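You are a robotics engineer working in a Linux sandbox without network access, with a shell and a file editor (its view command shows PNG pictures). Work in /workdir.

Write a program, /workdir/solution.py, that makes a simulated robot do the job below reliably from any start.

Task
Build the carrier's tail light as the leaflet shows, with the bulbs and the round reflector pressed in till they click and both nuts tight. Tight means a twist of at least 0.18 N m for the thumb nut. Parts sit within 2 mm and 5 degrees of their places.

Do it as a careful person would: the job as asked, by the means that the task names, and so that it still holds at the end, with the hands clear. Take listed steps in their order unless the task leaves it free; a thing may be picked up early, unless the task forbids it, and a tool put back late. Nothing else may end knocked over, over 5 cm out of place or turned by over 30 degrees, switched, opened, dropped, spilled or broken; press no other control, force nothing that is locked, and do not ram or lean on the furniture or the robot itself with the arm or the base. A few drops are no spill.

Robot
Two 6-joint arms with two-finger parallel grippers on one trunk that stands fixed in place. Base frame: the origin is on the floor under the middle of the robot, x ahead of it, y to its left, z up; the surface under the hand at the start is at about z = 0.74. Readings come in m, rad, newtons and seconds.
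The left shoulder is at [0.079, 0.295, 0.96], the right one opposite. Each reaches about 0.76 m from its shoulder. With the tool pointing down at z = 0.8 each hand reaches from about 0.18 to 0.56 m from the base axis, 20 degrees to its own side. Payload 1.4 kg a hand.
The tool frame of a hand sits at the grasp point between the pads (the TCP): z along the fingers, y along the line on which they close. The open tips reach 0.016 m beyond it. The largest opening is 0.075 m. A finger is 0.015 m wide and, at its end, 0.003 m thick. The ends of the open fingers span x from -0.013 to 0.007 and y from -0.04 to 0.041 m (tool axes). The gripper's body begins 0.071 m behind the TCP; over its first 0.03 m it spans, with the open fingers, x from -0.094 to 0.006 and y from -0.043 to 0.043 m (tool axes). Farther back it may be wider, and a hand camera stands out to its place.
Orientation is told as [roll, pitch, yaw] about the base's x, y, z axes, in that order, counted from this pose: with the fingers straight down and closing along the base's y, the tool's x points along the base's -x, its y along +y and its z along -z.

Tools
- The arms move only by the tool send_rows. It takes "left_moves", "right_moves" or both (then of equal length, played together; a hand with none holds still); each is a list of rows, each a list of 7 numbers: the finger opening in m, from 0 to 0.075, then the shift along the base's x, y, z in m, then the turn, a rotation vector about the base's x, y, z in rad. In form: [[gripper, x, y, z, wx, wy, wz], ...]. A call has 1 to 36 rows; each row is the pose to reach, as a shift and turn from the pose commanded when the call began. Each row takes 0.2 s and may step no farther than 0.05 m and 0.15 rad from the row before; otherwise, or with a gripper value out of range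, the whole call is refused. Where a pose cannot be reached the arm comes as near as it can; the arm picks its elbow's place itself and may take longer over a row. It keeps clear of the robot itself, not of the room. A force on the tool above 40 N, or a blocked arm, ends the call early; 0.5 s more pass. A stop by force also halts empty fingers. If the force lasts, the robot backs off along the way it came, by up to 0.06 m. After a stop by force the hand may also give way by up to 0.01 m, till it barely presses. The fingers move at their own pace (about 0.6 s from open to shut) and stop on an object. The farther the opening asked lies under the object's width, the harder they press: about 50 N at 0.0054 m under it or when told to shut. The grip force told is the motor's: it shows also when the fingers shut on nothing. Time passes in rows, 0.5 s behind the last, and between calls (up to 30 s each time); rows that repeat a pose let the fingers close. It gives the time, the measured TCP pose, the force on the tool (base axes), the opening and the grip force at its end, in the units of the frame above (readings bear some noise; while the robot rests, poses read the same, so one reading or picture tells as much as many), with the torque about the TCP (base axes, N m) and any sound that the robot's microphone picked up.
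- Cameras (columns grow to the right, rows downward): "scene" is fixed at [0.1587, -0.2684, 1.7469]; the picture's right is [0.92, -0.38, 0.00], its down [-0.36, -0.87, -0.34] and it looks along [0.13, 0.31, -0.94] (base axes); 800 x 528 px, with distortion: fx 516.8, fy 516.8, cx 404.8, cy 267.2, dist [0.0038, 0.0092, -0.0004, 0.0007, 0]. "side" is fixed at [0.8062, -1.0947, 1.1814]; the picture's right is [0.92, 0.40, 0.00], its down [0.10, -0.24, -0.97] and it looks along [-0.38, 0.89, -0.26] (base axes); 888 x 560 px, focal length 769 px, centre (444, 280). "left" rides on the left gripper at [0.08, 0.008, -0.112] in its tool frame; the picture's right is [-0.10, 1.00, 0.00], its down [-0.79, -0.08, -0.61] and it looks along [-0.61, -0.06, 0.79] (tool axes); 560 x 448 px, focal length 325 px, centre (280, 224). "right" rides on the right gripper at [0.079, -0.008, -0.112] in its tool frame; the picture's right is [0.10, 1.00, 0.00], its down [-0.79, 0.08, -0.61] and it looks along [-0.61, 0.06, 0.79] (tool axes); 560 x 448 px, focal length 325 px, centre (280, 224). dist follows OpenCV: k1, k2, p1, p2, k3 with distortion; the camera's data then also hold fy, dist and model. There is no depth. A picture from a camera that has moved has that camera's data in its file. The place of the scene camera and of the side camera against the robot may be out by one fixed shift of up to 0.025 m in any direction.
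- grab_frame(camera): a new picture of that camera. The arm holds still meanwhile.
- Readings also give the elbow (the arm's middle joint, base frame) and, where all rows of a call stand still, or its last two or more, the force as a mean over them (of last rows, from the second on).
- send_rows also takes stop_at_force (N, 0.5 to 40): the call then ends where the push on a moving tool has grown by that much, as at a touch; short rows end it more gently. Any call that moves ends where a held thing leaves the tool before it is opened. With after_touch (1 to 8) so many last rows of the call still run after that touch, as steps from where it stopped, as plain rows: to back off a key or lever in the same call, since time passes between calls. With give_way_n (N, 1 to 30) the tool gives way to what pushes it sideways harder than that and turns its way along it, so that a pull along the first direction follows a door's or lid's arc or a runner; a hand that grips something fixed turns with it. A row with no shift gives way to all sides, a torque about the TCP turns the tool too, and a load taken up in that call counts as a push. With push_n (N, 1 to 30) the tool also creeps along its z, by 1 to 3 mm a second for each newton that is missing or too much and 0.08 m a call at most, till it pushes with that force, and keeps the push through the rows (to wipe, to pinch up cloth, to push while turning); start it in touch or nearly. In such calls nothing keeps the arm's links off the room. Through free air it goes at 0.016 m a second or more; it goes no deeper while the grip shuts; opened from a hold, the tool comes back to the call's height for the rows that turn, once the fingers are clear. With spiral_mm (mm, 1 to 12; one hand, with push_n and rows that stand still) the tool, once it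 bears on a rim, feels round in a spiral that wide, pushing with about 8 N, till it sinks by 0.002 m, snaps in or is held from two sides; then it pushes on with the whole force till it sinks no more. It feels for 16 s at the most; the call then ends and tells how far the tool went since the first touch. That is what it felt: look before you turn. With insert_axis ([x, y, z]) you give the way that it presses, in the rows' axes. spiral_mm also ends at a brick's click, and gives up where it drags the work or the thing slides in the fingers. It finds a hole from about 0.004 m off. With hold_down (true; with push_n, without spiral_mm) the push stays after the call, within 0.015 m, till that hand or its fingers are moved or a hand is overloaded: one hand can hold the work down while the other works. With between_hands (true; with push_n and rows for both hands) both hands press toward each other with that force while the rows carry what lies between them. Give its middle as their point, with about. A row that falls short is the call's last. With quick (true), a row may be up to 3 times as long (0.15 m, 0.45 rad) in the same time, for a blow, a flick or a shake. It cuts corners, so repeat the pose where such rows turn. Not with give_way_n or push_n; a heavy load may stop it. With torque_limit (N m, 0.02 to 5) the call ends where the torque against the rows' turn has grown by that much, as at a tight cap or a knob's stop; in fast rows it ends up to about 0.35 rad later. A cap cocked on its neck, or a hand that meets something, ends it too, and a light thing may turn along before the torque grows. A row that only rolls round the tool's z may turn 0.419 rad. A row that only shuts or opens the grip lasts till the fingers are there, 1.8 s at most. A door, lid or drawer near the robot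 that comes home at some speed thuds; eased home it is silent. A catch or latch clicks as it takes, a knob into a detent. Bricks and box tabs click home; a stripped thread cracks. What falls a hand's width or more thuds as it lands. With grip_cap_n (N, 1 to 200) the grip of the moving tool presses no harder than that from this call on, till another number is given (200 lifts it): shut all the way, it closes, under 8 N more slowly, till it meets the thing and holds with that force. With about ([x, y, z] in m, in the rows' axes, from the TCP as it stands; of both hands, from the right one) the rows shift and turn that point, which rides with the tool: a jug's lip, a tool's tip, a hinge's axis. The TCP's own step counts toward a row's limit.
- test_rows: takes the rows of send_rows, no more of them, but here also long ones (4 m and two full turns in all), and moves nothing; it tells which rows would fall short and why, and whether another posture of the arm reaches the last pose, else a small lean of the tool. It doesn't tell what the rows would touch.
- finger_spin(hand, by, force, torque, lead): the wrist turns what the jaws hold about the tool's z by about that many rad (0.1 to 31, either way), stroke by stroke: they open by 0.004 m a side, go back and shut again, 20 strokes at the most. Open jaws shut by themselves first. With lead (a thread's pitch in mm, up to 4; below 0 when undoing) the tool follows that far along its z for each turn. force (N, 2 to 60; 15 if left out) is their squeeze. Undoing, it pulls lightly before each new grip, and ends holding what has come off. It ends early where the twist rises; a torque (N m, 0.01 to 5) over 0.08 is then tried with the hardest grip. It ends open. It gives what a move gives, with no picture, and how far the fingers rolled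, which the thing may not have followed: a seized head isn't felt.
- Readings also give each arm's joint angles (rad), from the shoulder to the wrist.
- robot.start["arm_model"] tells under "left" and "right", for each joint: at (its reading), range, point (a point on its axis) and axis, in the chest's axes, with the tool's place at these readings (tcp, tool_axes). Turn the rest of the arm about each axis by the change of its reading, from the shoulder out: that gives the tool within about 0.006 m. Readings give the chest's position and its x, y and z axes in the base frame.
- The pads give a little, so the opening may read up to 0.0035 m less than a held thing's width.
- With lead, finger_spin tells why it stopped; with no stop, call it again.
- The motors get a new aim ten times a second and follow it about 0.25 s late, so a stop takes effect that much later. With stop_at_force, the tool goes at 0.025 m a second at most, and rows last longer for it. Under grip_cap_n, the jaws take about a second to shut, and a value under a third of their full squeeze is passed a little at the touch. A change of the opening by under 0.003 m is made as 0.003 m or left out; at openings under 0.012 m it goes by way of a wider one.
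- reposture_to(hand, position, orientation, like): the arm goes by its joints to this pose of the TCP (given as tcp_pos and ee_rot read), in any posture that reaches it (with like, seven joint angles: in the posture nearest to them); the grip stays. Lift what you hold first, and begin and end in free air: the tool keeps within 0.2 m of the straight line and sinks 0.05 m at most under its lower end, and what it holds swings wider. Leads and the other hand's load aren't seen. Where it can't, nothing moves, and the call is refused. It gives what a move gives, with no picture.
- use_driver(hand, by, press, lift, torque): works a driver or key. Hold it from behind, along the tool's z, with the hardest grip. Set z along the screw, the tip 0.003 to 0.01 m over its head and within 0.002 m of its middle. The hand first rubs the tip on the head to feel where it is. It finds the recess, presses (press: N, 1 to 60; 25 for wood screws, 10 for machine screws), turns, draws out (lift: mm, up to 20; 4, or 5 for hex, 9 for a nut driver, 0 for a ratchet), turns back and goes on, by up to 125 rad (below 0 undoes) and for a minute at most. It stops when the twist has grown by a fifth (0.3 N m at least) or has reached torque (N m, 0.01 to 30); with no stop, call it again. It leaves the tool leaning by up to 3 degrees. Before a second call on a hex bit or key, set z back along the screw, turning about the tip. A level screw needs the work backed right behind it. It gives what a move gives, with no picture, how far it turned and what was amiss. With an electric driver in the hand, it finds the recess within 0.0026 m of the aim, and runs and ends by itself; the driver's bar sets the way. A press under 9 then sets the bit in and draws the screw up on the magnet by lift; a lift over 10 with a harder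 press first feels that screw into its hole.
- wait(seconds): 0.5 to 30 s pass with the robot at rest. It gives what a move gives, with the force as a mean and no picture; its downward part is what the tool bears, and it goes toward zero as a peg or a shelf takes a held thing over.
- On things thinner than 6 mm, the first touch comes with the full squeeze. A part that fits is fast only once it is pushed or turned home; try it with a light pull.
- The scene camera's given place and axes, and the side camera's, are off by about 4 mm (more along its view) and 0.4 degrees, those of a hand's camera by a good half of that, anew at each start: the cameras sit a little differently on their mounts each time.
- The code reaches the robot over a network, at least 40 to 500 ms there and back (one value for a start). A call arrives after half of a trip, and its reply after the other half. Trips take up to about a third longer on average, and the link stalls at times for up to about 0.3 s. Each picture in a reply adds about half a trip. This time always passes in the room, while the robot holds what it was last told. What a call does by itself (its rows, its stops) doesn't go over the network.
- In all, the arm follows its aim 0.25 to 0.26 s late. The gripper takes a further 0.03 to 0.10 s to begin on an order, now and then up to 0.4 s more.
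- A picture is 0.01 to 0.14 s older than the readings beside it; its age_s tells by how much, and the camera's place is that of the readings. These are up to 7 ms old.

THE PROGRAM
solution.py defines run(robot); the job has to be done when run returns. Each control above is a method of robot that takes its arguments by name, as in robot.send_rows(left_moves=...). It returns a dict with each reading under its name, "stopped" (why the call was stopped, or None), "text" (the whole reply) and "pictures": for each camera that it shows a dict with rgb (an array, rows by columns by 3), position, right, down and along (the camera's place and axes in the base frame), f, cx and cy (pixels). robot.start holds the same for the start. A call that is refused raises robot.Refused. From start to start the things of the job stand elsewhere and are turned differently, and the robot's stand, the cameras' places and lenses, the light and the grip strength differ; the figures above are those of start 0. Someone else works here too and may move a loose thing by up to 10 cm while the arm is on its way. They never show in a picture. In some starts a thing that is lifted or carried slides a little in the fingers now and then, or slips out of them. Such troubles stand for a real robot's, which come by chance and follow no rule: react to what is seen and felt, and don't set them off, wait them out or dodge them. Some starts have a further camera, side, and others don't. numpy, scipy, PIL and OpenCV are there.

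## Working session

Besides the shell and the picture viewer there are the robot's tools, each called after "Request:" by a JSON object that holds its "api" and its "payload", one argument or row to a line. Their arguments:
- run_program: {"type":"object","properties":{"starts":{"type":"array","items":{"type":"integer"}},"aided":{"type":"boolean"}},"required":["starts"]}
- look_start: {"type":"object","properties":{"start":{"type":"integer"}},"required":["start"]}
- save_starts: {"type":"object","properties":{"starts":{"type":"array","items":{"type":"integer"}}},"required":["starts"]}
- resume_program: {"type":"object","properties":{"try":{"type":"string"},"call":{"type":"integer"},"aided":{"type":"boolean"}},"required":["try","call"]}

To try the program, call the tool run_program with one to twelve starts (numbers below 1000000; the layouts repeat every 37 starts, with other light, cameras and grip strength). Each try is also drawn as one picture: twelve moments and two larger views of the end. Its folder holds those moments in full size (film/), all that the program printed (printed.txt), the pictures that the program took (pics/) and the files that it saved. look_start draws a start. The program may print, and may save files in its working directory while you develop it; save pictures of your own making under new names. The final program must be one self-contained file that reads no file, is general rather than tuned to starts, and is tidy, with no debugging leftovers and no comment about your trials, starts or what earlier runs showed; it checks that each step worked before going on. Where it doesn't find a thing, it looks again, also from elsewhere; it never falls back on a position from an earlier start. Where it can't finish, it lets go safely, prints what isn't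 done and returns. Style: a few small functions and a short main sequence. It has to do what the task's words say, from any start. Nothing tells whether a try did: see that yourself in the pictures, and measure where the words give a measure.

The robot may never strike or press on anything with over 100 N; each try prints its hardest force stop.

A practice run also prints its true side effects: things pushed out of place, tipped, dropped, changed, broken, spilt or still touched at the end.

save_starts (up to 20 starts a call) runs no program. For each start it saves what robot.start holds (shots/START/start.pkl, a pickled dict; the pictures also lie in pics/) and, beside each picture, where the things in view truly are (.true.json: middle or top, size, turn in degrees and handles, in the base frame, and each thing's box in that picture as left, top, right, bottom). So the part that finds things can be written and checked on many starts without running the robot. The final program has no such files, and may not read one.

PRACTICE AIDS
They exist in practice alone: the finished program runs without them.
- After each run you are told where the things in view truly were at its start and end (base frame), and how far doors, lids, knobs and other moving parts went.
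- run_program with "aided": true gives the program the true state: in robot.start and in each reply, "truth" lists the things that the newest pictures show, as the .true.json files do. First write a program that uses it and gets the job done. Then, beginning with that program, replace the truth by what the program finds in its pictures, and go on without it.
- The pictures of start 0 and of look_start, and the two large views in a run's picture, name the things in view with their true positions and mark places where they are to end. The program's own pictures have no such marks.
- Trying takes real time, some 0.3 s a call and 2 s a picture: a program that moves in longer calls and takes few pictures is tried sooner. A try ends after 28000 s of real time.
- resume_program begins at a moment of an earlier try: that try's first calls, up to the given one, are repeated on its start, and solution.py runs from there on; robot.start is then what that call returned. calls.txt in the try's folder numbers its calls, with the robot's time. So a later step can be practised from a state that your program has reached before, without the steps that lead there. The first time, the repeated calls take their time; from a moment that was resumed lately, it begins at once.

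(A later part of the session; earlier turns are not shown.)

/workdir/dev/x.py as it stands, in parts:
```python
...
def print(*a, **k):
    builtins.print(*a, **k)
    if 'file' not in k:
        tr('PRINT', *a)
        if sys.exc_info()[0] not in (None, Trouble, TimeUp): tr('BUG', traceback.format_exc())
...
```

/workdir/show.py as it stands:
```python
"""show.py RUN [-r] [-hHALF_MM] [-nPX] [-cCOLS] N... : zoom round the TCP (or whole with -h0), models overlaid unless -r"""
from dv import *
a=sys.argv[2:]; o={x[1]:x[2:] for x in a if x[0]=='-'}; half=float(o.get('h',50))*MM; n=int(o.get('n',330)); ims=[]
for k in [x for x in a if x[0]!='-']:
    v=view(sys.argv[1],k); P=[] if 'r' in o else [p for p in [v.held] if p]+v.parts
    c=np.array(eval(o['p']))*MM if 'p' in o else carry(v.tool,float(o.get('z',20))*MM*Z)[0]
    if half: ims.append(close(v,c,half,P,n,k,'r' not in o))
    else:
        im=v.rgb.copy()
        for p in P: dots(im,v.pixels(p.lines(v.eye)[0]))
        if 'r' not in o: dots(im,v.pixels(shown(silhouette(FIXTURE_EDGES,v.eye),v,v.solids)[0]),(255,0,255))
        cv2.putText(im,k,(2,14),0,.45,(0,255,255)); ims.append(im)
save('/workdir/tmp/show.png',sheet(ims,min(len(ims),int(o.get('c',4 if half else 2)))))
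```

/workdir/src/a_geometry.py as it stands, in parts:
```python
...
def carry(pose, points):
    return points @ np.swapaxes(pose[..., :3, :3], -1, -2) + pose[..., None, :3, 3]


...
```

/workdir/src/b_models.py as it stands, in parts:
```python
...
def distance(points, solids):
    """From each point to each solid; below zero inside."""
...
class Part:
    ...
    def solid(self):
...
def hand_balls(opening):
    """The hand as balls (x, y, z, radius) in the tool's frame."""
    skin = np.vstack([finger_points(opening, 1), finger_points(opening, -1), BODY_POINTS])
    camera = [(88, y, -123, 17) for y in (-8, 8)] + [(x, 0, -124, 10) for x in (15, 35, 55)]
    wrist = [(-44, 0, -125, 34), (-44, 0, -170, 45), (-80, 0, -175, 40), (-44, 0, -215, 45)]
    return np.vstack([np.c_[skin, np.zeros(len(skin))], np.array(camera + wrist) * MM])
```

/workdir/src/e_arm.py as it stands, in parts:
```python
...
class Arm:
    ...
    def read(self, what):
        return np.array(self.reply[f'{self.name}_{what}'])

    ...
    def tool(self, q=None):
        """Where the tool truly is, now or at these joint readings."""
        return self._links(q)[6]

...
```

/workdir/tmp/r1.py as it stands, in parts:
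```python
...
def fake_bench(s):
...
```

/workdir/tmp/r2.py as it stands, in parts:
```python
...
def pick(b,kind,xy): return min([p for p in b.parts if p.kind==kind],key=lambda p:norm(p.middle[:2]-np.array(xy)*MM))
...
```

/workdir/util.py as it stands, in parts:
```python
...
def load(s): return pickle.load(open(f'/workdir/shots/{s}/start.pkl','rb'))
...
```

Request:
{"api": "run_program", "payload": {
  "starts": [6,9,26,33,30],
  "aided": true
}}

```text
start 6: the program ran to its end; ended at 360 s after 207 calls; force stops 0; side effects: none; picture: runs/033_start6/film.png
truly, at the start (base frame, m): reflector cup middle [0.582, 0.264, 0.76], turned 112.0 degrees; orange lens middle [0.396, 0.199, 0.773], turned 164.0 degrees; reflector cup middle [0.729, 0.334, 0.751], turned 12.0 degrees; red lens middle [0.354, 0.06, 0.773], turned -69.0 degrees; reflector cup middle [0.483, 0.242, 0.76], turned 171.0 degrees; red lens middle [0.355, -0.259, 0.773], turned -25.0 degrees; reflector cup middle [0.395, 0.129, 0.76], turned -83.0 degrees; white lens middle [0.388, -0.114, 0.773], turned -97.0 degrees; reflector cup middle [0.505, 0.305, 0.76], turned 3.0 degrees; red lens middle [0.364, 0.292, 0.773], turned -180.0 degrees; lens bezel middle [0.62, 0.02, 0.763], turned -90.0 degrees; push-fit bulb middle [0.692, -0.288, 0.749], turned -110.0 degrees; push-fit bulb middle [0.55, -0.248, 0.767], turned -90.0 degrees; push-fit bulb middle [0.634, -0.261, 0.758], turned 37.0 degrees; push-fit bulb middle [0.342, -0.017, 0.758], turned -91.0 degrees; push-fit bulb middle [0.414, -0.026, 0.758], turned 2.0 degrees
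truly, at the end (base frame, m): reflector cup middle [0.582, 0.264, 0.76], turned 112.0 degrees; orange lens middle [0.396, 0.199, 0.773], turned 164.0 degrees; reflector cup middle [0.729, 0.334, 0.751], turned 12.0 degrees; red lens middle [0.354, 0.06, 0.773], turned -69.0 degrees; reflector cup middle [0.483, 0.242, 0.76], turned 171.0 degrees; red lens middle [0.355, -0.259, 0.773], turned -25.0 degrees; reflector cup middle [0.395, 0.129, 0.76], turned -83.0 degrees; white lens middle [0.388, -0.114, 0.773], turned -97.0 degrees; reflector cup middle [0.505, 0.305, 0.76], turned 3.0 degrees; red lens middle [0.364, 0.292, 0.773], turned -180.0 degrees; lens bezel middle [0.62, 0.02, 0.763], turned -90.0 degrees; push-fit bulb middle [0.445, 0.092, 0.767], turned -76.0 degrees; push-fit bulb middle [0.55, -0.248, 0.767], turned -90.0 degrees; push-fit bulb middle [0.635, -0.261, 0.759], turned -10.0 degrees; push-fit bulb middle [0.344, -0.018, 0.759], turned -34.0 degrees; push-fit bulb middle [0.415, -0.024, 0.759], turned 55.0 degrees
trying again: the fingers missed the bulb
now easy bulb[-77.5 71.9 749.3] ax(-0.0 -0.5) after 4

start 9: the program ran to its end; ended at 203 s after 117 calls; force stops 0; side effects: none; picture: runs/033_start9/film.png
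truly, at the start (base frame, m): reflector cup middle [0.625, 0.222, 0.751], turned -44.0 degrees; orange lens middle [0.279, 0.102, 0.773], turned -90.0 degrees; reflector cup middle [0.458, 0.24, 0.76], turned -100.0 degrees; red lens middle [0.276, -0.062, 0.773], turned -138.0 degrees; reflector cup middle [0.389, 0.264, 0.755], turned 72.0 degrees; red lens middle [0.279, -0.262, 0.773], turned -90.0 degrees; reflector cup middle [0.441, 0.154, 0.76], turned -90.0 degrees; white lens middle [0.258, 0.025, 0.773], turned 165.0 degrees; reflector cup middle [0.367, 0.176, 0.76], turned 139.0 degrees; red lens middle [0.275, 0.237, 0.773], turned 96.0 degrees; lens bezel middle [0.52, -0.08, 0.763], turned -90.0 degrees; push-fit bulb middle [0.494, -0.381, 0.758], turned -99.0 degrees; push-fit bulb middle [0.577, -0.318, 0.749], turned -124.0 degrees; push-fit bulb middle [0.45, -0.39, 0.767], turned -90.0 degrees; push-fit bulb middle [0.203, -0.247, 0.749], turned -170.0 degrees; push-fit bulb middle [0.348, -0.362, 0.758], turned -123.0 degrees
truly, at the end (base frame, m): reflector cup middle [0.625, 0.222, 0.751], turned -44.0 degrees; orange lens middle [0.279, 0.102, 0.773], turned -90.0 degrees; reflector cup middle [0.458, 0.24, 0.76], turned -100.0 degrees; red lens middle [0.276, -0.062, 0.773], turned -138.0 degrees; reflector cup middle [0.389, 0.264, 0.755], turned 72.0 degrees; red lens middle [0.27, -0.278, 0.773], turned -78.0 degrees; reflector cup middle [0.441, 0.154, 0.76], turned -90.0 degrees; white lens middle [0.258, 0.025, 0.773], turned 165.0 degrees; reflector cup middle [0.367, 0.176, 0.76], turned 139.0 degrees; red lens middle [0.275, 0.237, 0.773], turned 96.0 degrees; lens bezel middle [0.52, -0.08, 0.763], turned -90.0 degrees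; push-fit bulb middle [0.495, -0.383, 0.758], turned -65.0 degrees; push-fit bulb middle [0.577, -0.318, 0.749], turned -124.0 degrees; push-fit bulb middle [0.45, -0.39, 0.767], turned -90.0 degrees; push-fit bulb middle [0.333, 0.002, 0.767], turned 34.0 degrees; push-fit bulb middle [0.349, -0.364, 0.759], turned -70.0 degrees
now easy bulb[-90.1 81.8 749.5] ax(-0.5 -0.6) after 2

start 26: the program ran to its end; ended at 365 s after 236 calls; force stops 0; side effects: none; picture: runs/033_start26/film.png
truly, at the start (base frame, m): reflector cup middle [0.648, 0.368, 0.76], turned 44.0 degrees; orange lens middle [0.379, 0.252, 0.773], turned -90.0 degrees; reflector cup middle [0.648, 0.304, 0.76], turned 11.0 degrees; red lens middle [0.357, 0.109, 0.773], turned -35.0 degrees; reflector cup middle [0.331, 0.412, 0.755], turned 132.0 degrees; red lens middle [0.379, -0.112, 0.773], turned -90.0 degrees; reflector cup middle [0.541, 0.304, 0.76], turned -90.0 degrees; white lens middle [0.379, -0.028, 0.773], turned -90.0 degrees; reflector cup middle [0.384, 0.185, 0.76], turned -99.0 degrees; red lens middle [0.496, 0.414, 0.77], turned -32.0 degrees; lens bezel middle [0.62, 0.07, 0.763], turned -90.0 degrees; push-fit bulb middle [0.707, -0.179, 0.749], turned 1.0 degrees; push-fit bulb middle [0.55, -0.198, 0.767], turned -90.0 degrees; push-fit bulb middle [0.672, -0.203, 0.749], turned -95.0 degrees; push-fit bulb middle [0.462, -0.223, 0.758], turned 93.0 degrees; push-fit bulb middle [0.309, -0.172, 0.749], turned -145.0 degrees
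truly, at the end (base frame, m): reflector cup middle [0.648, 0.368, 0.76], turned 44.0 degrees; orange lens middle [0.379, 0.252, 0.773], turned -90.0 degrees; reflector cup middle [0.648, 0.304, 0.76], turned 11.0 degrees; red lens middle [0.357, 0.109, 0.773], turned -35.0 degrees; reflector cup middle [0.331, 0.412, 0.755], turned 132.0 degrees; red lens middle [0.379, -0.112, 0.773], turned -90.0 degrees; reflector cup middle [0.541, 0.304, 0.76], turned -90.0 degrees; white lens middle [0.379, -0.028, 0.773], turned -90.0 degrees; reflector cup middle [0.384, 0.185, 0.76], turned -99.0 degrees; red lens middle [0.496, 0.414, 0.77], turned -32.0 degrees; lens bezel middle [0.62, 0.07, 0.763], turned -90.0 degrees; push-fit bulb middle [0.435, -0.07, 0.767], turned 65.0 degrees; push-fit bulb middle [0.55, -0.198, 0.767], turned -90.0 degrees; push-fit bulb middle [0.394, 0.041, 0.767], turned -3.0 degrees; push-fit bulb middle [0.462, -0.223, 0.758], turned 93.0 degrees; push-fit bulb middle [0.309, -0.172, 0.749], turned -145.0 degrees
trying again: the fingers missed the bulb
now easy bulb[-87.8 -140.6 748.9] ax(1.0 0.1) after 3
now easy bulb[-129.3 -29.2 748.5] ax(0.2 -0.7) after 3

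start 33: the program ran to its end; ended at 101 s after 44 calls; force stops 0; side effects: none; picture: runs/033_start33/film.png
truly, at the start (base frame, m): reflector cup middle [0.659, 0.197, 0.751], turned -169.0 degrees; orange lens middle [0.298, 0.186, 0.773], turned 118.0 degrees; reflector cup middle [0.563, 0.204, 0.76], turned -90.0 degrees; red lens middle [0.329, 0.068, 0.773], turned -90.0 degrees; reflector cup middle [0.408, 0.21, 0.76], turned -141.0 degrees; red lens middle [0.297, -0.167, 0.773], turned -162.0 degrees; reflector cup middle [0.491, 0.204, 0.76], turned -90.0 degrees; white lens middle [0.303, -0.048, 0.773], turned -108.0 degrees; reflector cup middle [0.323, 0.311, 0.756], turned 129.0 degrees; red lens middle [0.452, 0.296, 0.773], turned 178.0 degrees; lens bezel middle [0.57, -0.03, 0.763], turned -90.0 degrees; push-fit bulb middle [0.608, -0.339, 0.758], turned 148.0 degrees; push-fit bulb middle [0.5, -0.298, 0.767], turned -90.0 degrees; push-fit bulb middle [0.5, -0.34, 0.767], turned -90.0 degrees; push-fit bulb middle [0.284, -0.267, 0.758], turned 5.0 degrees; push-fit bulb middle [0.329, -0.316, 0.759], turned -29.0 degrees
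truly, at the end (base frame, m): reflector cup middle [0.659, 0.197, 0.751], turned -169.0 degrees; orange lens middle [0.298, 0.186, 0.773], turned 118.0 degrees; reflector cup middle [0.563, 0.204, 0.76], turned -90.0 degrees; red lens middle [0.329, 0.068, 0.773], turned -90.0 degrees; reflector cup middle [0.408, 0.21, 0.76], turned -141.0 degrees; red lens middle [0.297, -0.167, 0.773], turned -162.0 degrees; reflector cup middle [0.491, 0.204, 0.76], turned -90.0 degrees; white lens middle [0.303, -0.048, 0.773], turned -108.0 degrees; reflector cup middle [0.323, 0.311, 0.756], turned 129.0 degrees; red lens middle [0.452, 0.296, 0.773], turned 178.0 degrees; lens bezel middle [0.57, -0.03, 0.763], turned -90.0 degrees; push-fit bulb middle [0.608, -0.339, 0.758], turned 148.0 degrees; push-fit bulb middle [0.5, -0.298, 0.767], turned -90.0 degrees; push-fit bulb middle [0.5, -0.34, 0.767], turned -90.0 degrees; push-fit bulb middle [0.284, -0.267, 0.758], turned 5.0 degrees; push-fit bulb middle [0.329, -0.316, 0.759], turned -29.0 degrees

start 30: the program ran to its end; ended at 90 s after 50 calls; force stops 0; side effects: none; picture: runs/033_start30/film.png
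truly, at the start (base frame, m): reflector cup middle [0.724, 0.253, 0.751], turned -118.0 degrees; orange lens middle [0.329, 0.152, 0.773], turned -90.0 degrees; reflector cup middle [0.525, 0.213, 0.76], turned -158.0 degrees; red lens middle [0.33, -0.038, 0.773], turned 128.0 degrees; reflector cup middle [0.491, 0.272, 0.76], turned -90.0 degrees; red lens middle [0.324, -0.383, 0.769], turned -153.0 degrees; reflector cup middle [0.449, 0.219, 0.76], turned 100.0 degrees; white lens middle [0.316, -0.142, 0.773], turned 7.0 degrees; reflector cup middle [0.419, 0.272, 0.76], turned -90.0 degrees; red lens middle [0.344, 0.259, 0.773], turned 57.0 degrees; lens bezel middle [0.57, -0.03, 0.763], turned -90.0 degrees; push-fit bulb middle [0.5, -0.256, 0.767], turned -90.0 degrees; push-fit bulb middle [0.5, -0.298, 0.767], turned -90.0 degrees; push-fit bulb middle [0.631, -0.27, 0.749], turned 12.0 degrees; push-fit bulb middle [0.462, -0.249, 0.758], turned -34.0 degrees; push-fit bulb middle [0.369, -0.237, 0.758], turned -154.0 degrees
truly, at the end (base frame, m): reflector cup middle [0.724, 0.253, 0.751], turned -118.0 degrees; orange lens middle [0.329, 0.152, 0.773], turned -90.0 degrees; reflector cup middle [0.525, 0.213, 0.76], turned -158.0 degrees; red lens middle [0.33, -0.038, 0.773], turned 128.0 degrees; reflector cup middle [0.491, 0.272, 0.76], turned -90.0 degrees; red lens middle [0.324, -0.383, 0.769], turned -153.0 degrees; reflector cup middle [0.449, 0.219, 0.76], turned 100.0 degrees; white lens middle [0.316, -0.142, 0.773], turned 7.0 degrees; reflector cup middle [0.419, 0.272, 0.76], turned -90.0 degrees; red lens middle [0.344, 0.259, 0.773], turned 57.0 degrees; lens bezel middle [0.57, -0.03, 0.763], turned -90.0 degrees;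 push-fit bulb middle [0.5, -0.256, 0.767], turned -90.0 degrees; push-fit bulb middle [0.5, -0.298, 0.767], turned -90.0 degrees; push-fit bulb middle [0.631, -0.27, 0.749], turned 12.0 degrees; push-fit bulb middle [0.462, -0.249, 0.758], turned -34.0 degrees; push-fit bulb middle [0.369, -0.237, 0.758], turned -154.0 degrees
```

```bash
cd /workdir; for s in 6 26 9 33 30; do echo == $s; grep -v "^ #[0-9]* [0-9]*s \(send\|wait\)" runs/033_start$s/trace.txt | grep -v "look [lr] ok" | cut -c1-260; done
```

```text
== 6
FIND False
FOUND lens[-159.0 272.3 772.1] lens[-167.8 -279.0 772.6] lens[-169.1 40.1 772.7] missing []
HARD [('11.6', 'nut[232.8 -227.5 740.3] ax(0.2 0.1)'), ('4.5', 'bulb[162.5 -325.2 749.8] ax(21.5 68.5)'), ('1.8', 'bezel[97.0 0.0 759.0] ax(0.0 0.0)'), ('1.2', 'bulb[113.8 -263.7 758.5] ax(-10.7 -79.1)'), ('0.7', 'cup[206.0 314.3 739.8] ax(-0.3 0.0)'), ('0.5',
CHECKPOINT 40 nut cpu 25
   EXAMINE FAILED nut brass [232.8 -227.5 749.8] tilt 0 belief 0.00 moved 0.0 []
FIND [232.8 -227.5 749.8]
 #42 look r UNLOCATED tool [138.1 -212.0 830.5] corr [0.0 0.0 0.0] n 9 0.65
 #44 look r UNLOCATED tool [80.5 -173.0 836.4] corr [0.0 0.0 0.0] n 90 0.27
 #46 look r UNLOCATED tool [80.4 -173.0 836.2] corr [0.0 0.0 0.0] n 86 0.33
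FOUND nut[233.4 -227.4 748.5] missing []
CHECKPOINT 50 nut cpu 26
   EXAMINE FAILED nut brass [233.4 -227.4 748.5] tilt 0 belief 0.00 moved 0.0 []
FIND [233.4 -227.4 748.5]
 #52 look r UNLOCATED tool [136.7 -252.6 828.7] corr [0.0 0.0 0.0] n 13 0.54
 #54 look r UNLOCATED tool [87.2 -214.0 835.6] corr [0.0 0.0 0.0] n 70 0.25
 #56 look r UNLOCATED tool [87.0 -213.2 835.2] corr [0.0 0.0 0.0] n 67 0.23
FOUND nut[232.9 -227.2 749.4] missing []
CHECKPOINT 61 nut cpu 28
   EXAMINE FAILED nut brass [232.9 -227.2 749.4] tilt 0 belief 0.00 moved 0.0 []
FIND [232.9 -227.2 749.4]
 #63 look r UNLOCATED tool [140.6 -255.3 838.7] corr [0.0 0.0 0.0] n 11 0.64
 #65 look r UNLOCATED tool [88.8 -210.1 840.2] corr [0.0 0.0 0.0] n 61 0.26
 #67 look r UNLOCATED tool [88.6 -210.3 839.6] corr [0.0 0.0 0.0] n 97 0.17
FOUND nut[232.9 -227.4 749.1] missing []
CHECKPOINT 71 nut cpu 29
   EXAMINE FAILED nut brass [232.9 -227.4 749.1] tilt 1 belief 0.00 moved 0.0 []
FIND [232.9 -227.4 749.1]
 #73 look r UNLOCATED tool [141.6 -254.2 831.7] corr [0.0 0.0 0.0] n 13 0.55
 #75 look r UNLOCATED tool [90.8 -209.4 837.5] corr [0.0 0.0 0.0] n 62 0.23
 #77 look r UNLOCATED tool [90.0 -209.3 836.5] corr [0.0 0.0 0.0] n 96 0.18
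FOUND nut[232.4 -227.7 750.2] missing []
CHECKPOINT 81 nut cpu 31
   EXAMINE FAILED nut brass [232.4 -227.7 750.2] tilt 1 belief 0.00 moved 0.0 []
FIND [232.4 -227.7 750.2]
 #83 look r UNLOCATED tool [138.0 -254.6 833.1] corr [0.0 0.0 0.0] n 13 0.47
 #85 look r UNLOCATED tool [83.6 -212.2 836.3] corr [0.0 0.0 0.0] n 90 0.23
 #87 look r UNLOCATED tool [82.3 -211.5 836.0] corr [0.0 0.0 0.0] n 87 0.24
FOUND nut[232.8 -227.3 749.4] missing []
CHECKPOINT 92 nut cpu 32
   EXAMINE FAILED nut brass [232.8 -227.3 749.4] tilt 0 belief 0.00 moved 0.0 []
FIND [232.8 -227.3 749.4]
 #94 look r UNLOCATED tool [138.7 -253.5 835.4] corr [0.0 0.0 0.0] n 11 0.42
 #96 look r UNLOCATED tool [87.2 -209.8 842.4] corr [0.0 0.0 0.0] n 101 0.19
 #98 look r UNLOCATED tool [87.1 -210.1 841.8] corr [0.0 0.0 0.0] n 100 0.17
FOUND nut[232.8 -227.5 749.5] missing []
CHECKPOINT 103 bulb cpu 34
   examined bulb white [169.2 -308.6 748.2] tilt 91 belief 0.59 moved 1.6 ['bulb[169.0 -308.0 749.0] t90 z[0.74, 0.759]']
PLAN bulb[162.8 -325.4 748.5] ax(20.8 69.2) white -> bulb[-83.1 -82.3 758.3] ax(10.0 -80.0) right cost 13.5 lean 90 width 14 tool z [0.46, -0.19, -0.87]
PLAN bulb[162.8 -325.4 748.5] ax(20.8 69.2) white -> bulb[-83.1 -82.3 758.3] ax(10.0 -80.0) right cost 13.5 lean 90 width 14 tool z [0.46, -0.19, -0.87]
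   hover belief bulb 0.59 [168.8 -308.8 748.3]
   approached [163.6 -321.2 749.4] miss [0.5 0.5 1.4]
PRINT trying again: the fingers missed the bulb
CHECKPOINT 130 bulb cpu 45
 #136 look r UNLOCATED tool [92.3 -258.5 799.0] corr [0.0 0.0 0.0] n 52 0.87
   EXAMINE FAILED bulb white [180.8 -304.5 757.8] tilt 1 belief 0.25 moved 15.6 ['bulb[191.0 -310.0 750.0] t90 z[0.736, 0.763]']
FIND [169.2 -308.6 748.2]
FOUND bulb[190.8 -310.3 749.3] missing []
CHECKPOINT 145 bulb cpu 46
   examined bulb white [189.2 -309.7 750.2] tilt 90 belief 0.39 moved 1.9 ['bulb[191.0 -310.0 750.0] t90 z[0.736, 0.763]']
PLAN bulb[198.0 -325.5 750.3] ax(-29.1 60.9) white -> bulb[-83.1 -82.3 758.3] ax(10.0 -80.0) right cost 11.6 lean -80 width 14 tool z [0.52, 0.08, -0.85]
PLAN bulb[198.0 -325.5 750.3] ax(-29.1 60.9) white -> bulb[-83.1 -82.3 758.3] ax(10.0 -80.0) right cost 11.6 lean -80 width 14 tool z [0.52, 0.08, -0.85]
   hover belief bulb 0.40 [189.0 -309.7 750.2]
   approached [194.1 -319.4 750.9] miss [-0.1 0.1 0.0]
   in hand bulb[6.5 0.1 14.2] ax(-79.6 -1.2) moved [0.4 -0.1 0.4] belief 0.27  mid [190.7 -308.7 776.5] tilt 89 ['bulb[192.0 -309.0 775.0] t89 z[0.762, 0.789]']
   in hand bulb[5.6 0.1 16.2] ax(-79.0 -1.2) moved [-0.9 0.0 1.8] belief 0.30  mid [-81.6 -101.8 766.3] tilt 89 ['bulb[-81.0 -102.0 766.0] t88 z[0.754, 0.777]']
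   approached [-83.1 -82.3 762.3] miss [-0.2 -0.0 -1.3]
   touched down from [-0.2 -0.0 2.7] miss [0.1 0.1 0.6] 
CHECKPOINT 171 bulb cpu 58
   examined bulb white [-78.4 -100.8 759.2] tilt 88 belief 0.49 moved 1.5 ['bulb[-78.0 -100.0 759.0] t90 z[0.747, 0.77]']
PLAN bulb[-82.4 -83.2 758.7] ax(13.0 -76.9) white -> bulb[-80.0 70.0 749.0] ax(0.0 0.0) right cost 2.6 lean -55 width 19 tool z [-0.12, 0.54, -0.83]
PLAN bulb[-82.4 -83.2 758.7] ax(13.0 -76.9) white -> bulb[-80.0 70.0 749.0] ax(0.0 0.0) right cost 2.6 lean -55 width 19 tool z [-0.12, 0.54, -0.83]
   hover belief bulb 0.58 [-78.5 -100.6 759.2]
   approached [-76.4 -109.3 760.4] miss [-0.4 0.0 -0.8]
   in hand bulb[22.0 0.1 27.2] ax(-54.6 0.4) moved [-0.2 0.3 -0.2] belief 0.46  mid [-77.3 -101.5 789.3] tilt 89 ['bulb[-78.0 -101.0 788.0] t90 z[0.776, 0.8]']
   in hand bulb[22.2 -0.1 27.7] ax(-54.0 0.4) moved [0.3 -0.2 0.4] belief 0.34  mid [-80.8 66.8 775.4] tilt 0 ['bulb[-80.0 68.0 774.0] t1 z[0.756, 0.792]']
   approached [-80.0 70.0 753.0] miss [0.3 0.1 -2.6]
   touched down from [0.3 0.1 1.4] miss [1.1 0.7 1.0] 
CHECKPOINT 201 bulb cpu 71
   examined bulb white [-77.5 71.8 767.3] tilt 0 belief 0.51 moved 2.6 ['bulb[-78.0 72.0 767.0] t0 z[0.749, 0.785]']
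PLAN bulb[-77.5 71.9 749.3] ax(-0.0 -0.5) white -> bulb[0.0 112.0 769.0] ax(0.0 0.0) left cost 0.3 lean 0 width 19 tool z [0.0, 0.01, -1.0]
PRINT now easy bulb[-77.5 71.9 749.3] ax(-0.0 -0.5) after 4
END calls 207 cpu 72 real 334
== 26
FIND False
   examined bulb white [-61.0 -293.0 758.0] tilt 87 belief 0.55 moved 0.6 ['bulb[-61.0 -293.0 758.0] t90 z[0.747, 0.77]']
FOUND lens[-143.9 -182.0 772.9] lens[-27.2 343.3 769.4] lens[-166.0 39.2 772.9] missing []
HARD [('inf', 'bulb[202.1 -248.3 747.9] ax(-87.9 -1.1)'), ('9.2', 'bulb[146.6 -290.6 750.2] ax(5.1 84.8)'), ('1.7', 'bezel[97.0 0.0 759.0] ax(0.0 0.0)'), ('0.5', 'bulb[-43.0 -292.0 757.0] ax(-85.7 -3.0)'), ('0.5', 'bulb[-203.6 -255.2 744.8] ax(-38.1 49.7)'), (
CHECKPOINT 44 bulb cpu 23
   examined bulb white [183.4 -248.6 748.6] tilt 90 belief 0.51 moved 0.8 ['bulb[184.0 -249.0 749.0] t90 z[0.74, 0.759]']
PLAN bulb[201.4 -248.2 748.7] ax(-88.5 -1.5) white -> bulb[201.4 -248.2 748.7] ax(-88.5 -1.5) left cost inf lean 180 width 19 tool z [-1.0, -0.03, -0.0]
PLAN bulb[201.4 -248.2 748.7] ax(-88.5 -1.5) white -> bulb[201.4 -248.2 748.7] ax(-88.5 -1.5) left cost inf lean 180 width 19 tool z [-1.0, -0.03, -0.0]
   examined bulb white [148.1 -272.2 749.8] tilt 91 belief 0.47 moved 0.9 ['bulb[149.0 -273.0 749.0] t90 z[0.74, 0.759]']
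PLAN bulb[146.5 -290.1 750.0] ax(5.3 84.7) white -> bulb[-143.8 -41.6 758.3] ax(50.0 40.0) right cost 11.8 lean -100 width 14 tool z [0.5, 0.12, -0.86]
   hover belief bulb 0.45 [148.1 -271.8 749.9]
   approached [146.9 -282.8 750.3] miss [1.6 -0.1 3.5]
PRINT trying again: the fingers missed the bulb
CHECKPOINT 83 bulb cpu 45
 #90 look r UNLOCATED tool [109.7 -283.2 803.8] corr [0.0 0.0 0.0] n 32 0.72
   EXAMINE FAILED bulb white [176.8 -235.9 749.0] tilt 91 belief 0.24 moved 14.4 ['bulb[184.0 -228.0 750.0] t90 z[0.736, 0.763]', 'bulb[169.0 -271.0 750.0] t90 z[0.737, 0.762]']
FIND [183.4 -248.6 748.6]
FOUND bulb[183.0 -227.9 750.3] missing []
CHECKPOINT 99 bulb cpu 47
   examined bulb white [182.5 -227.9 750.2] tilt 90 belief 0.46 moved 0.6 ['bulb[184.0 -228.0 750.0] t90 z[0.736, 0.763]']
PLAN bulb[200.5 -227.6 750.3] ax(-89.1 -0.9) white -> bulb[-89.7 -141.5 749.5] ax(-0.9 4.9) right cost 5.9 lean 45 width 19 tool z [0.71, 0.01, -0.7]
PLAN bulb[200.5 -227.6 750.3] ax(-89.1 -0.9) white -> bulb[-89.7 -141.5 749.5] ax(-0.9 4.9) right cost 5.9 lean 45 width 19 tool z [0.71, 0.01, -0.7]
 #105 look r UNLOCATED tool [162.5 -226.7 789.5] corr [0.0 0.0 0.0] n 13 0.79
   hover belief bulb 0.43 [180.7 -228.9 750.0]
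   approached [170.1 -229.0 749.6] miss [-0.1 0.1 -2.4]
 #125 look r UNLOCATED tool [162.2 -228.6 785.4] corr [0.0 0.0 0.0] n 12 0.73
   in hand bulb[-22.3 0.6 30.2] ax(46.0 -0.9) moved [0.1 0.2 0.0] belief 0.47 OFF 4.0 mid [181.3 -228.5 779.4] tilt 91 ['bulb[185.0 -228.0 778.0] t90 z[0.764, 0.791]']
   in hand bulb[-22.1 0.7 30.5] ax(44.5 -0.9) moved [-0.2 0.0 0.0] belief 0.43 OFF 4.0 mid [-90.3 -136.1 779.9] tilt 4 ['bulb[-90.0 -135.0 776.0] t5 z[0.757, 0.795]']
   approached [-89.7 -141.5 753.5] miss [-0.4 -0.3 0.0]
   touched down from [-0.4 -0.3 4.0] miss [0.6 0.8 3.6] BLOCKED
CHECKPOINT 142 bulb cpu 61
   examined bulb white [-87.5 -140.6 766.8] tilt 1 belief 0.61 moved 5.8 ['bulb[-88.0 -140.0 767.0] t0 z[0.749, 0.785]']
PLAN bulb[-87.8 -140.6 748.9] ax(1.0 0.1) white -> bulb[0.0 112.0 769.0] ax(0.0 0.0) left cost 0.7 lean 10 width 19 tool z [-0.08, -0.16, -0.98]
PRINT now easy bulb[-87.8 -140.6 748.9] ax(1.0 0.1) after 3
CHECKPOINT 147 bulb cpu 62
   EXAMINE FAILED bulb white [161.5 -270.5 749.2] tilt 92 belief 0.20 moved 13.5 ['bulb[169.0 -271.0 750.0] t90 z[0.737, 0.762]']
FIND [148.1 -272.2 749.8]
FOUND bulb[168.7 -270.6 750.4] missing []
CHECKPOINT 159 bulb cpu 64
   examined bulb white [168.8 -270.5 750.0] tilt 90 belief 0.45 moved 0.4 ['bulb[169.0 -271.0 750.0] t90 z[0.737, 0.762]']
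PLAN bulb[170.5 -288.4 749.9] ax(-5.6 84.4) white -> bulb[-83.1 -192.3 758.3] ax(10.0 -80.0) right cost 9.2 lean 90 width 14 tool z [0.5, 0.05, -0.87]
PLAN bulb[170.5 -288.4 749.9] ax(-5.6 84.4) white -> bulb[-83.1 -192.3 758.3] ax(10.0 -80.0) right cost 9.2 lean 90 width 14 tool z [0.5, 0.05, -0.87]
   hover belief bulb 0.58 [168.4 -270.1 750.1]
   approached [169.1 -279.1 750.4] miss [0.1 0.2 -0.8]
   in hand bulb[-9.2 0.5 19.1] ax(88.8 0.8) moved [-0.1 0.6 6.5] belief 0.46 OFF 6.0 mid [168.5 -270.6 768.9] tilt 88 ['bulb[165.0 -268.0 773.0] t90 z[0.759, 0.786]']
   in hand bulb[-9.2 0.4 19.1] ax(88.9 1.0) moved [0.0 -0.0 0.1] belief 0.39 OFF 5.8 mid [-80.2 -214.3 767.0] tilt 91 ['bulb[-79.0 -217.0 772.0] t91 z[0.76, 0.784]']
   approached [-83.1 -192.3 762.3] miss [0.1 0.3 0.1]
   touched down from [0.1 0.3 4.1] miss [-1.4 0.5 -0.9] 
CHECKPOINT 198 bulb cpu 78
   examined bulb white [-80.9 -213.8 758.8] tilt 91 belief 0.60 moved 4.8 ['bulb[-81.0 -213.0 759.0] t90 z[0.747, 0.77]']
PLAN bulb[-84.4 -196.2 759.0] ax(11.3 -78.7) white -> bulb[-130.0 -30.0 749.0] ax(0.0 0.0) right cost 2.9 lean -60 width 19 tool z [-0.1, 0.5, -0.86]
PLAN bulb[-84.4 -196.2 759.0] ax(11.3 -78.7) white -> bulb[-130.0 -30.0 749.0] ax(0.0 0.0) right cost 2.9 lean -60 width 19 tool z [-0.1, 0.5, -0.86]
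   hover belief bulb 0.61 [-80.9 -213.9 758.8]
   approached [-79.2 -222.7 759.7] miss [-0.2 0.4 -0.4]
   in hand bulb[22.9 0.2 26.2] ax(-59.3 -0.1) moved [0.3 0.2 0.3] belief 0.51  mid [-78.7 -213.6 790.3] tilt 90 ['bulb[-79.0 -213.0 790.0] t90 z[0.779, 0.801]']
   in hand bulb[23.2 0.1 26.2] ax(-59.6 -0.2) moved [0.2 -0.1 0.1] belief 0.39  mid [-133.4 -30.0 776.9] tilt 1 ['bulb[-134.0 -29.0 777.0] t1 z[0.759, 0.795]']
   approached [-130.0 -30.0 753.0] miss [-0.1 -0.3 -1.1]
   touched down from [-0.1 -0.3 2.9] miss [0.6 0.4 0.4] 
CHECKPOINT 230 bulb cpu 94
   examined bulb white [-129.2 -29.4 766.5] tilt 1 belief 0.75 moved 1.5 ['bulb[-129.0 -29.0 767.0] t0 z[0.749, 0.785]']
PLAN bulb[-129.3 -29.2 748.5] ax(0.2 -0.7) white -> bulb[0.0 112.0 769.0] ax(0.0 0.0) left cost 0.2 lean 0 width 19 tool z [-0.0, 0.01, -1.0]
PRINT now easy bulb[-129.3 -29.2 748.5] ax(0.2 -0.7) after 3
END calls 236 cpu 96 real 398
== 9
FIND False
   examined nut brass [146.0 -301.9 752.3] tilt 63 belief 0.40 moved 1.5 []
   examined bulb white [-219.7 -166.2 748.6] tilt 88 belief 0.62 moved 1.5 ['bulb[-220.0 -167.0 749.0] t90 z[0.738, 0.761]']
   EXAMINE FAILED bulb white [-183.9 -3.2 756.1] tilt 82 belief 0.31 moved 1.2 []
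   examined bulb white [-74.2 -282.0 759.2] tilt 86 belief 0.51 moved 0.9 ['bulb[-75.0 -282.0 758.0] t90 z[0.749, 0.768]']
FOUND lens[-146.9 18.3 772.1] lens[-147.9 317.0 772.2] lens[-144.1 -181.8 772.6] missing []
HARD [('7.5', 'bulb[-216.5 -183.9 748.0] ax(-10.2 79.6)'), ('2.0', 'bulb[168.8 -247.5 749.4] ax(-55.6 34.4)'), ('0.7', 'bulb[54.1 -308.5 758.5] ax(65.3 24.7)'), ('0.5', 'bezel[97.0 0.0 759.0] ax(0.0 0.0)'), ('0.5', 'nut[229.6 -246.3 740.4] ax(0.1 -0.3)'), ('0.
CHECKPOINT 56 bulb cpu 25
   examined bulb white [-219.2 -167.2 748.7] tilt 88 belief 0.56 moved 1.1 ['bulb[-220.0 -167.0 749.0] t90 z[0.738, 0.761]']
PLAN bulb[-216.3 -184.9 748.1] ax(-9.4 80.4) white -> bulb[-76.9 -227.7 758.3] ax(-10.0 80.0) right cost 13.7 lean 60 width 14 tool z [-0.21, -0.51, -0.83]
PLAN bulb[-216.3 -184.9 748.1] ax(-9.4 80.4) white -> bulb[-76.9 -227.7 758.3] ax(-10.0 80.0) right cost 13.7 lean 60 width 14 tool z [-0.21, -0.51, -0.83]
   hover belief bulb 0.42 [-219.5 -167.2 748.8]
   approached [-216.5 -179.5 750.8] miss [-0.5 0.2 -0.3]
   in hand bulb[-3.8 0.1 15.9] ax(62.5 -0.2) moved [0.3 0.2 -0.1] belief 0.51  mid [-215.6 -164.7 779.1] tilt 90 ['bulb[-216.0 -165.0 779.0] t90 z[0.768, 0.791]']
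   in hand bulb[-4.3 0.3 15.1] ax(64.2 0.1) moved [-0.3 0.3 -0.3] belief 0.30  mid [-82.8 -208.4 770.6] tilt 91 ['bulb[-83.0 -208.0 771.0] t89 z[0.761, 0.782]']
   approached [-76.9 -227.7 762.3] miss [-0.3 -0.0 0.4]
   touched down from [-0.3 -0.0 4.4] miss [-0.7 0.0 0.1] 
CHECKPOINT 80 bulb cpu 41
   examined bulb white [-83.3 -210.6 758.3] tilt 92 belief 0.44 moved 2.8 ['bulb[-83.0 -211.0 759.0] t90 z[0.746, 0.771]']
PLAN bulb[-80.3 -228.3 758.9] ax(-9.7 80.1) white -> bulb[-90.0 80.0 749.0] ax(0.0 0.0) right cost 2.8 lean -55 width 19 tool z [0.11, -0.59, -0.8]
PLAN bulb[-80.3 -228.3 758.9] ax(-9.7 80.1) white -> bulb[-90.0 80.0 749.0] ax(0.0 0.0) right cost 2.8 lean -55 width 19 tool z [0.11, -0.59, -0.8]
   hover belief bulb 0.61 [-83.4 -210.7 758.3]
   approached [-84.9 -201.8 759.0] miss [-0.4 -0.0 -1.5]
   in hand bulb[22.7 0.2 26.9] ax(-54.3 0.5) moved [0.3 0.5 0.2] belief 0.49  mid [-81.6 -209.8 789.1] tilt 91 ['bulb[-82.0 -210.0 789.0] t90 z[0.778, 0.801]']
 #101 look r UNLOCATED tool [-95.8 71.6 792.0] corr [0.0 0.0 0.0] n 109 0.52
 #103 look r UNLOCATED tool [-95.8 71.6 792.0] corr [0.0 0.0 0.0] n 93 0.51
   in hand bulb[22.7 0.2 26.9] ax(-54.3 0.5) moved [-0.0 0.0 0.0] belief 0.00  mid [-90.6 78.4 775.9] tilt 1 ['bulb[-91.0 79.0 777.0] t1 z[0.759, 0.795]']
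   approached [-90.0 80.0 753.0] miss [0.0 0.4 -0.5]
   touched down from [0.0 0.4 3.5] miss [-0.2 1.4 -1.2] 
CHECKPOINT 111 bulb cpu 57
   examined bulb white [-90.3 81.6 767.5] tilt 1 belief 0.68 moved 1.5 ['bulb[-90.0 82.0 767.0] t0 z[0.749, 0.785]']
PLAN bulb[-90.1 81.8 749.5] ax(-0.5 -0.6) white -> bulb[0.0 -112.0 769.0] ax(0.0 0.0) right cost 0.1 lean -5 width 19 tool z [0.07, 0.08, -0.99]
PRINT now easy bulb[-90.1 81.8 749.5] ax(-0.5 -0.6) after 2
END calls 117 cpu 59 real 221
== 33
FIND False
FOUND lens[-20.7 326.3 772.1] lens[-175.9 -136.9 773.0] lens[-143.9 98.3 772.5] missing []
HARD [('2.0', 'nut[173.5 -243.9 758.6] ax(-0.0 0.1)'), ('1.2', 'bezel[97.0 0.0 759.0] ax(0.0 0.0)'), ('0.9', 'bulb[140.8 -292.4 756.0] ax(-22.8 -66.5)'), ('0.4', 'bulb[-135.4 -270.4 758.9] ax(-28.6 -61.4)'), ('0.4', 'reflector[-29.2 -340.6 741.6] ax(-6.1 -23.6
END calls 44 cpu 26 real 106
== 30
FIND False
   examined bulb white [-11.6 -218.6 758.6] tilt 85 belief 0.47 moved 0.5 ['bulb[-11.0 -219.0 758.0] t90 z[0.749, 0.768]']
   examined bulb white [-104.2 -207.0 759.4] tilt 87 belief 0.60 moved 1.6 ['bulb[-104.0 -207.0 758.0] t90 z[0.749, 0.768]']
FOUND lens[-128.7 288.9 772.7] lens[-149.5 -353.2 768.1] lens[-142.9 -7.7 772.5] missing []
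HARD [('1.8', 'cup[250.8 282.8 739.7] ax(-0.1 -0.1)'), ('1.4', 'bezel[97.0 0.0 759.0] ax(0.0 0.0)'), ('1.2', 'bulb[161.5 -257.7 750.1] ax(-11.3 78.7)'), ('1.0', 'bulb[2.3 -230.0 756.9] ax(-50.2 39.3)'), ('0.4', 'bulb[-120.8 -213.8 758.5] ax(67.6 22.2)'), ('0.3
END calls 50 cpu 24 real 98
```

```bash
cd /workdir && ./py - <<'EOF'
from dv import *
import glob,os
for f in sorted(glob.glob('runs/033_start9/views/*.pkl'),key=lambda f:int(os.path.basename(f)[:-4])):
    d=pickle.load(open(f,'rb')); n=int(os.path.basename(f)[:-4])
    L=[t for t in d['truth'] or [] if t['name']=='red lens' and t['centre'][1]<-.2]
    if n>40: print(n,d['arm'],(d['tool'][:3,3]*1e3).round(),[(t['centre'],t['tilt']) for t in L])
EOF
grep -h "width 36" runs/03[0-2]*/trace.txt runs/029*/trace.txt | cut -c1-200 | head; grep -h -B1 -A3 "grip_cap_n" runs/033_start6/trace.txt runs/033_start26/trace.txt | grep grip_cap | cut -c1-200; sed -n '/#58 /,/#72 /p' runs/033_start9/trace.txt | cut -c1-170
```

```text
42 right [ 127. -287.  811.] [([0.279, -0.262, 0.773], 0)]
44 right [ 147. -267.  802.] [([0.279, -0.262, 0.773], 0)]
46 right [-233. -171.  813.] [([0.279, -0.262, 0.773], 0)]
48 right [-228. -151.  809.] [([0.279, -0.262, 0.773], 0)]
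50 right [-190.  -16.  819.] [([0.279, -0.262, 0.773], 0)]
52 right [-220.  -29.  802.] [([0.279, -0.262, 0.773], 0)]
54 right [ -85. -288.  822.] [([0.279, -0.262, 0.773], 0)]
56 right [ -79. -249.  813.] [([0.279, -0.262, 0.773], 0)]
58 right [-235. -154.  809.] [([0.279, -0.262, 0.773], 0)]
60 right [-236. -185.  806.] [([0.279, -0.262, 0.773], 0)]
62 right [-215. -173.  790.] [([0.279, -0.262, 0.773], 0)]
71 right [-210. -171.  791.] [([0.279, -0.262, 0.773], 0)]
73 right [ -82. -216.  782.] [([0.279, -0.262, 0.773], 0)]
83 right [ -93. -204.  817.] [([0.279, -0.262, 0.773], 0)]
85 right [ -57. -191.  810.] [([0.279, -0.262, 0.773], 0)]
87 right [ -87. -196.  797.] [([0.27, -0.278, 0.773], 0)]
99 right [ -84. -194.  797.] [([0.27, -0.278, 0.773], 0)]
101 right [-96.  72. 792.] [([0.27, -0.278, 0.773], 0)]
103 right [-96.  72. 792.] [([0.27, -0.278, 0.773], 0)]
114 right [-78.  75. 825.] [([0.27, -0.278, 0.773], 0)]
116 right [-57.  54. 811.] [([0.27, -0.278, 0.773], 0)]
PLAN bulb[65.0 -246.9 758.2] ax(-28.0 -61.9) white -> bulb[-163.1 -242.3 758.3] ax(10.0 -80.0) right cost 14.5 lean 90 width 36 tool z [0.55, -0.33, -0.77]
PLAN bulb[65.0 -246.9 758.3] ax(-28.0 -61.8) white -> bulb[-156.9 -212.3 758.3] ax(-10.0 -80.0) right cost 14.8 lean 90 width 36 tool z [0.55, -0.33, -0.77]
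PLAN bulb[64.9 -246.7 758.6] ax(-27.5 -62.5) white -> bulb[-156.9 -212.3 758.3] ax(-10.0 -80.0) right cost 13.8 lean 90 width 36 tool z [0.56, -0.32, -0.77]
PLAN bulb[163.4 -267.2 749.2] ax(-25.6 -64.4) white -> bulb[-168.0 -240.0 758.3] ax(90.0 0.0) right cost 7.5 lean 90 width 36 tool z [0.44, -0.23, -0.87]
PLAN bulb[-0.7 -256.3 758.7] ax(-1.5 -87.6) white -> bulb[-151.0 -224.4 758.3] ax(-30.0 -60.0) right cost 6.9 lean 90 width 36 tool z [0.17, -0.04, -0.98]
PLAN bulb[-25.7 -330.3 758.1] ax(-55.8 34.2) white -> bulb[-99.0 -124.4 758.3] ax(30.0 -60.0) right cost 7.1 lean 90 width 36 tool z [0.26, 0.42, -0.87]
 #129 221s send_r r n2 [0.0 0.0 0.0] {'grip_cap_n': 40} tcp[677.9 -298.0 749.1] F[-4.4  1.   1.3] T0.04 w0.0/1 
 #159 276s send_r r n2 [0.0 0.0 0.0] {'grip_cap_n': 40} tcp[718.3 -298.1 756.8] F[ 0.5 -0.2  0.9] T-0.02 w16.4/36 
 #187 325s send_r r n2 [0.0 0.0 0.0] {'grip_cap_n': 40} tcp[448.5 -95.6 767.3] F[-1.7  0.   1.2] T-0.02 w17.7/35 
 #82 138s send_r r n2 [0.0 0.0 0.0] {'grip_cap_n': 40} tcp[659.1 -212.7 759.2] F[0.2 0.3 0.1] T-0.02 w0.0/33 
 #123 200s send_r r n2 [0.0 0.0 0.0] {'grip_cap_n': 40} tcp[686.2 -156.3 757.0] F[3.2 1.  0.8] T0.02 w17.5/32 
 #183 278s send_r r n2 [0.0 0.0 0.0] {'grip_cap_n': 40} tcp[688.0 -208.0 760.3] F[-3.9 -1.3  0.6] T0.01 w13.8/33 
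 #214 333s send_r r n2 [0.0 0.0 0.0] {'grip_cap_n': 40} tcp[444.2 -157.7 768.1] F[-0.3  0.7  0.5] T0.01 w17.3/32 
 #58 look r ok tool [-234.6 -153.5 809.3] corr [0.9 0.2 -0.0] n 49 0.95
 #59 93s send_r r n8 [-3.3 -22.9 -1.8]  tcp[190.5 -264.7 820.1] F[0.9 1.  3.2] T-0.03 w74.9/0 
 #60 look r ok tool [-235.9 -184.7 806.3] corr [0.3 -0.2 -0.0] n 60 0.89
   examined bulb white [-219.2 -167.2 748.7] tilt 88 belief 0.56 moved 1.1 ['bulb[-220.0 -167.0 749.0] t90 z[0.738, 0.761]']
PLAN bulb[-216.3 -184.9 748.1] ax(-9.4 80.4) white -> bulb[-76.9 -227.7 758.3] ax(-10.0 80.0) right cost 13.7 lean 60 width 14 tool z [-0.21, -0.51, -0.83]
PLAN bulb[-216.3 -184.9 748.1] ax(-9.4 80.4) white -> bulb[-76.9 -227.7 758.3] ax(-10.0 80.0) right cost 13.7 lean 60 width 14 tool z [-0.21, -0.51, -0.83]
 #61 114s send_r r n19 [20.3 -0.7 -24.0]  tcp[209.8 -264.7 797.4] F[1.7 0.1 2.6] T0.02 w19.2/0 
 #62 look r ok tool [-214.9 -173.1 790.2] corr [0.9 0.8 -0.6] n 114 0.97
   hover belief bulb 0.42 [-219.5 -167.2 748.8]
 #63 115s send_r r n3 [-1.2 -0.5 -10.5]  tcp[208.9 -264.9 785.7] F[ 0.  -0.5  0. ] T0.00 w19.2/0 
 #64 116s send_r r n1 [2.6 0.1 -1.2]  tcp[209.0 -265.6 784.5] F[-2.1 -1.1  0.6] T-0.01 w19.2/0 
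 #65 117s send_r r n1 [1.6 0.7 -0.9]  tcp[211.9 -264.6 782.7] F[ 3.1  4.  -2.6] T-0.01 w19.2/0 
 #66 118s send_r r n1 [-1.5 -0.6 0.9]  tcp[210.7 -265.0 783.6] F[-3.7 -2.7  0.6] T-0.07 w19.2/0 
 #67 118s send_r r n2 [-0.8 -0.3 -9.1]  tcp[210.6 -265.2 776.0] F[2.6 1.4 0.9] T-0.05 w19.2/0 
 #68 120s send_r r n2 [-0.1 0.0 -7.6]  tcp[210.2 -264.6 767.6] F[-0.8 -0.7  0. ] T-0.04 w19.2/0 
   approached [-216.5 -179.5 750.8] miss [-0.5 0.2 -0.3]
 #69 121s send_r r n2 [0.0 0.0 0.0] {'grip_cap_n': 40} tcp[210.2 -264.9 767.7] F[-0.3 -0.8  1.6] T-0.03 w13.4/32 
 #70 122s send_r r n4 [5.2 1.9 32.6]  tcp[214.2 -263.0 797.8] F[ 0.1 -1.1 -0.6] T0.01 w13.4/33 
 #71 look r ok tool [-210.5 -171.2 790.8] corr [0.2 0.4 -0.2] n 117 0.96
   in hand bulb[-3.8 0.1 15.9] ax(62.5 -0.2) moved [0.3 0.2 -0.1] belief 0.51  mid [-215.6 -164.7 779.1] tilt 90 ['bulb[-216.0 -165.0 779.0] t90 z[0.768, 0.791]']
 #72 124s send_r r n7 [126.6 -38.5 -19.9]  tcp[342.3 -301.4 780.9] F[0.4 0.2 2.4] T0.00 w13.4/32 
```

```bash
cd /workdir && grep -n "#86 \|#87 " runs/033_start9/trace.txt | cut -c1-200; ./py - <<'EOF'
from dv import *
import glob,os
last=None
for f in sorted(glob.glob('runs/029_start9/views/*.pkl'),key=lambda f:int(os.path.basename(f)[:-4])):
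    d=pickle.load(open(f,'rb')); n=int(os.path.basename(f)[:-4])
    L=[t['centre'] for t in d['truth'] or [] if t['name']=='red lens' and t['centre'][1]<-.2]
    if L and L!=last: print(n,L); last=L
a,b_=[pickle.load(open(f'runs/033_start9/views/{n}.pkl','rb')) for n in (85,87)]
exec(open('tmp/r2.py').read().split("if sys.argv[0].endswith('r2.py')")[0])
b=fake_bench('033_start9'); arm=b.arms[1]; arm.errors=b_['errors']; arm.q=b_['q']
lens=pick(b,'lens',(-144,-182)); S=np.array([lens.solid()])
for w in (.075,.035):
  B=hand_balls(w); T=arm.tool(np.linspace(a['q'],b_['q'],10)); print([ '%.0f'%(1e3*(distance(carry(t,B[:,:3]),S)[:,0]-B[:,3]).min()) for t in T])
print(a['q'].round(2),b_['q'].round(2))
EOF
./py show.py 033_start9 -r -h0 85 87
```

```text
106: #86 161s send_r r n33 [-31.1 -16.2 -9.6]  tcp[340.4 -286.1 801.2] F[ 0.6 -1.3  2.3] T0.00 w26.6/0 
107: #87 look r ok tool [-87.1 -196.0 796.6] corr [-0.4 0.2 0.9] n 245 0.86
5 [[0.279, -0.262, 0.773]]
['24', '-3', '-16', '-10', '6', '-4', '-17', '-23', '-22', '-12']
['36', '14', '-7', '-25', '-13', '-21', '-21', '-16', '-9', '2']
[-0.2  1.   1.7  0.3  0.3 -1.8] [ 0.5  0.9  1.8  0.6 -0.6  1.1]
```

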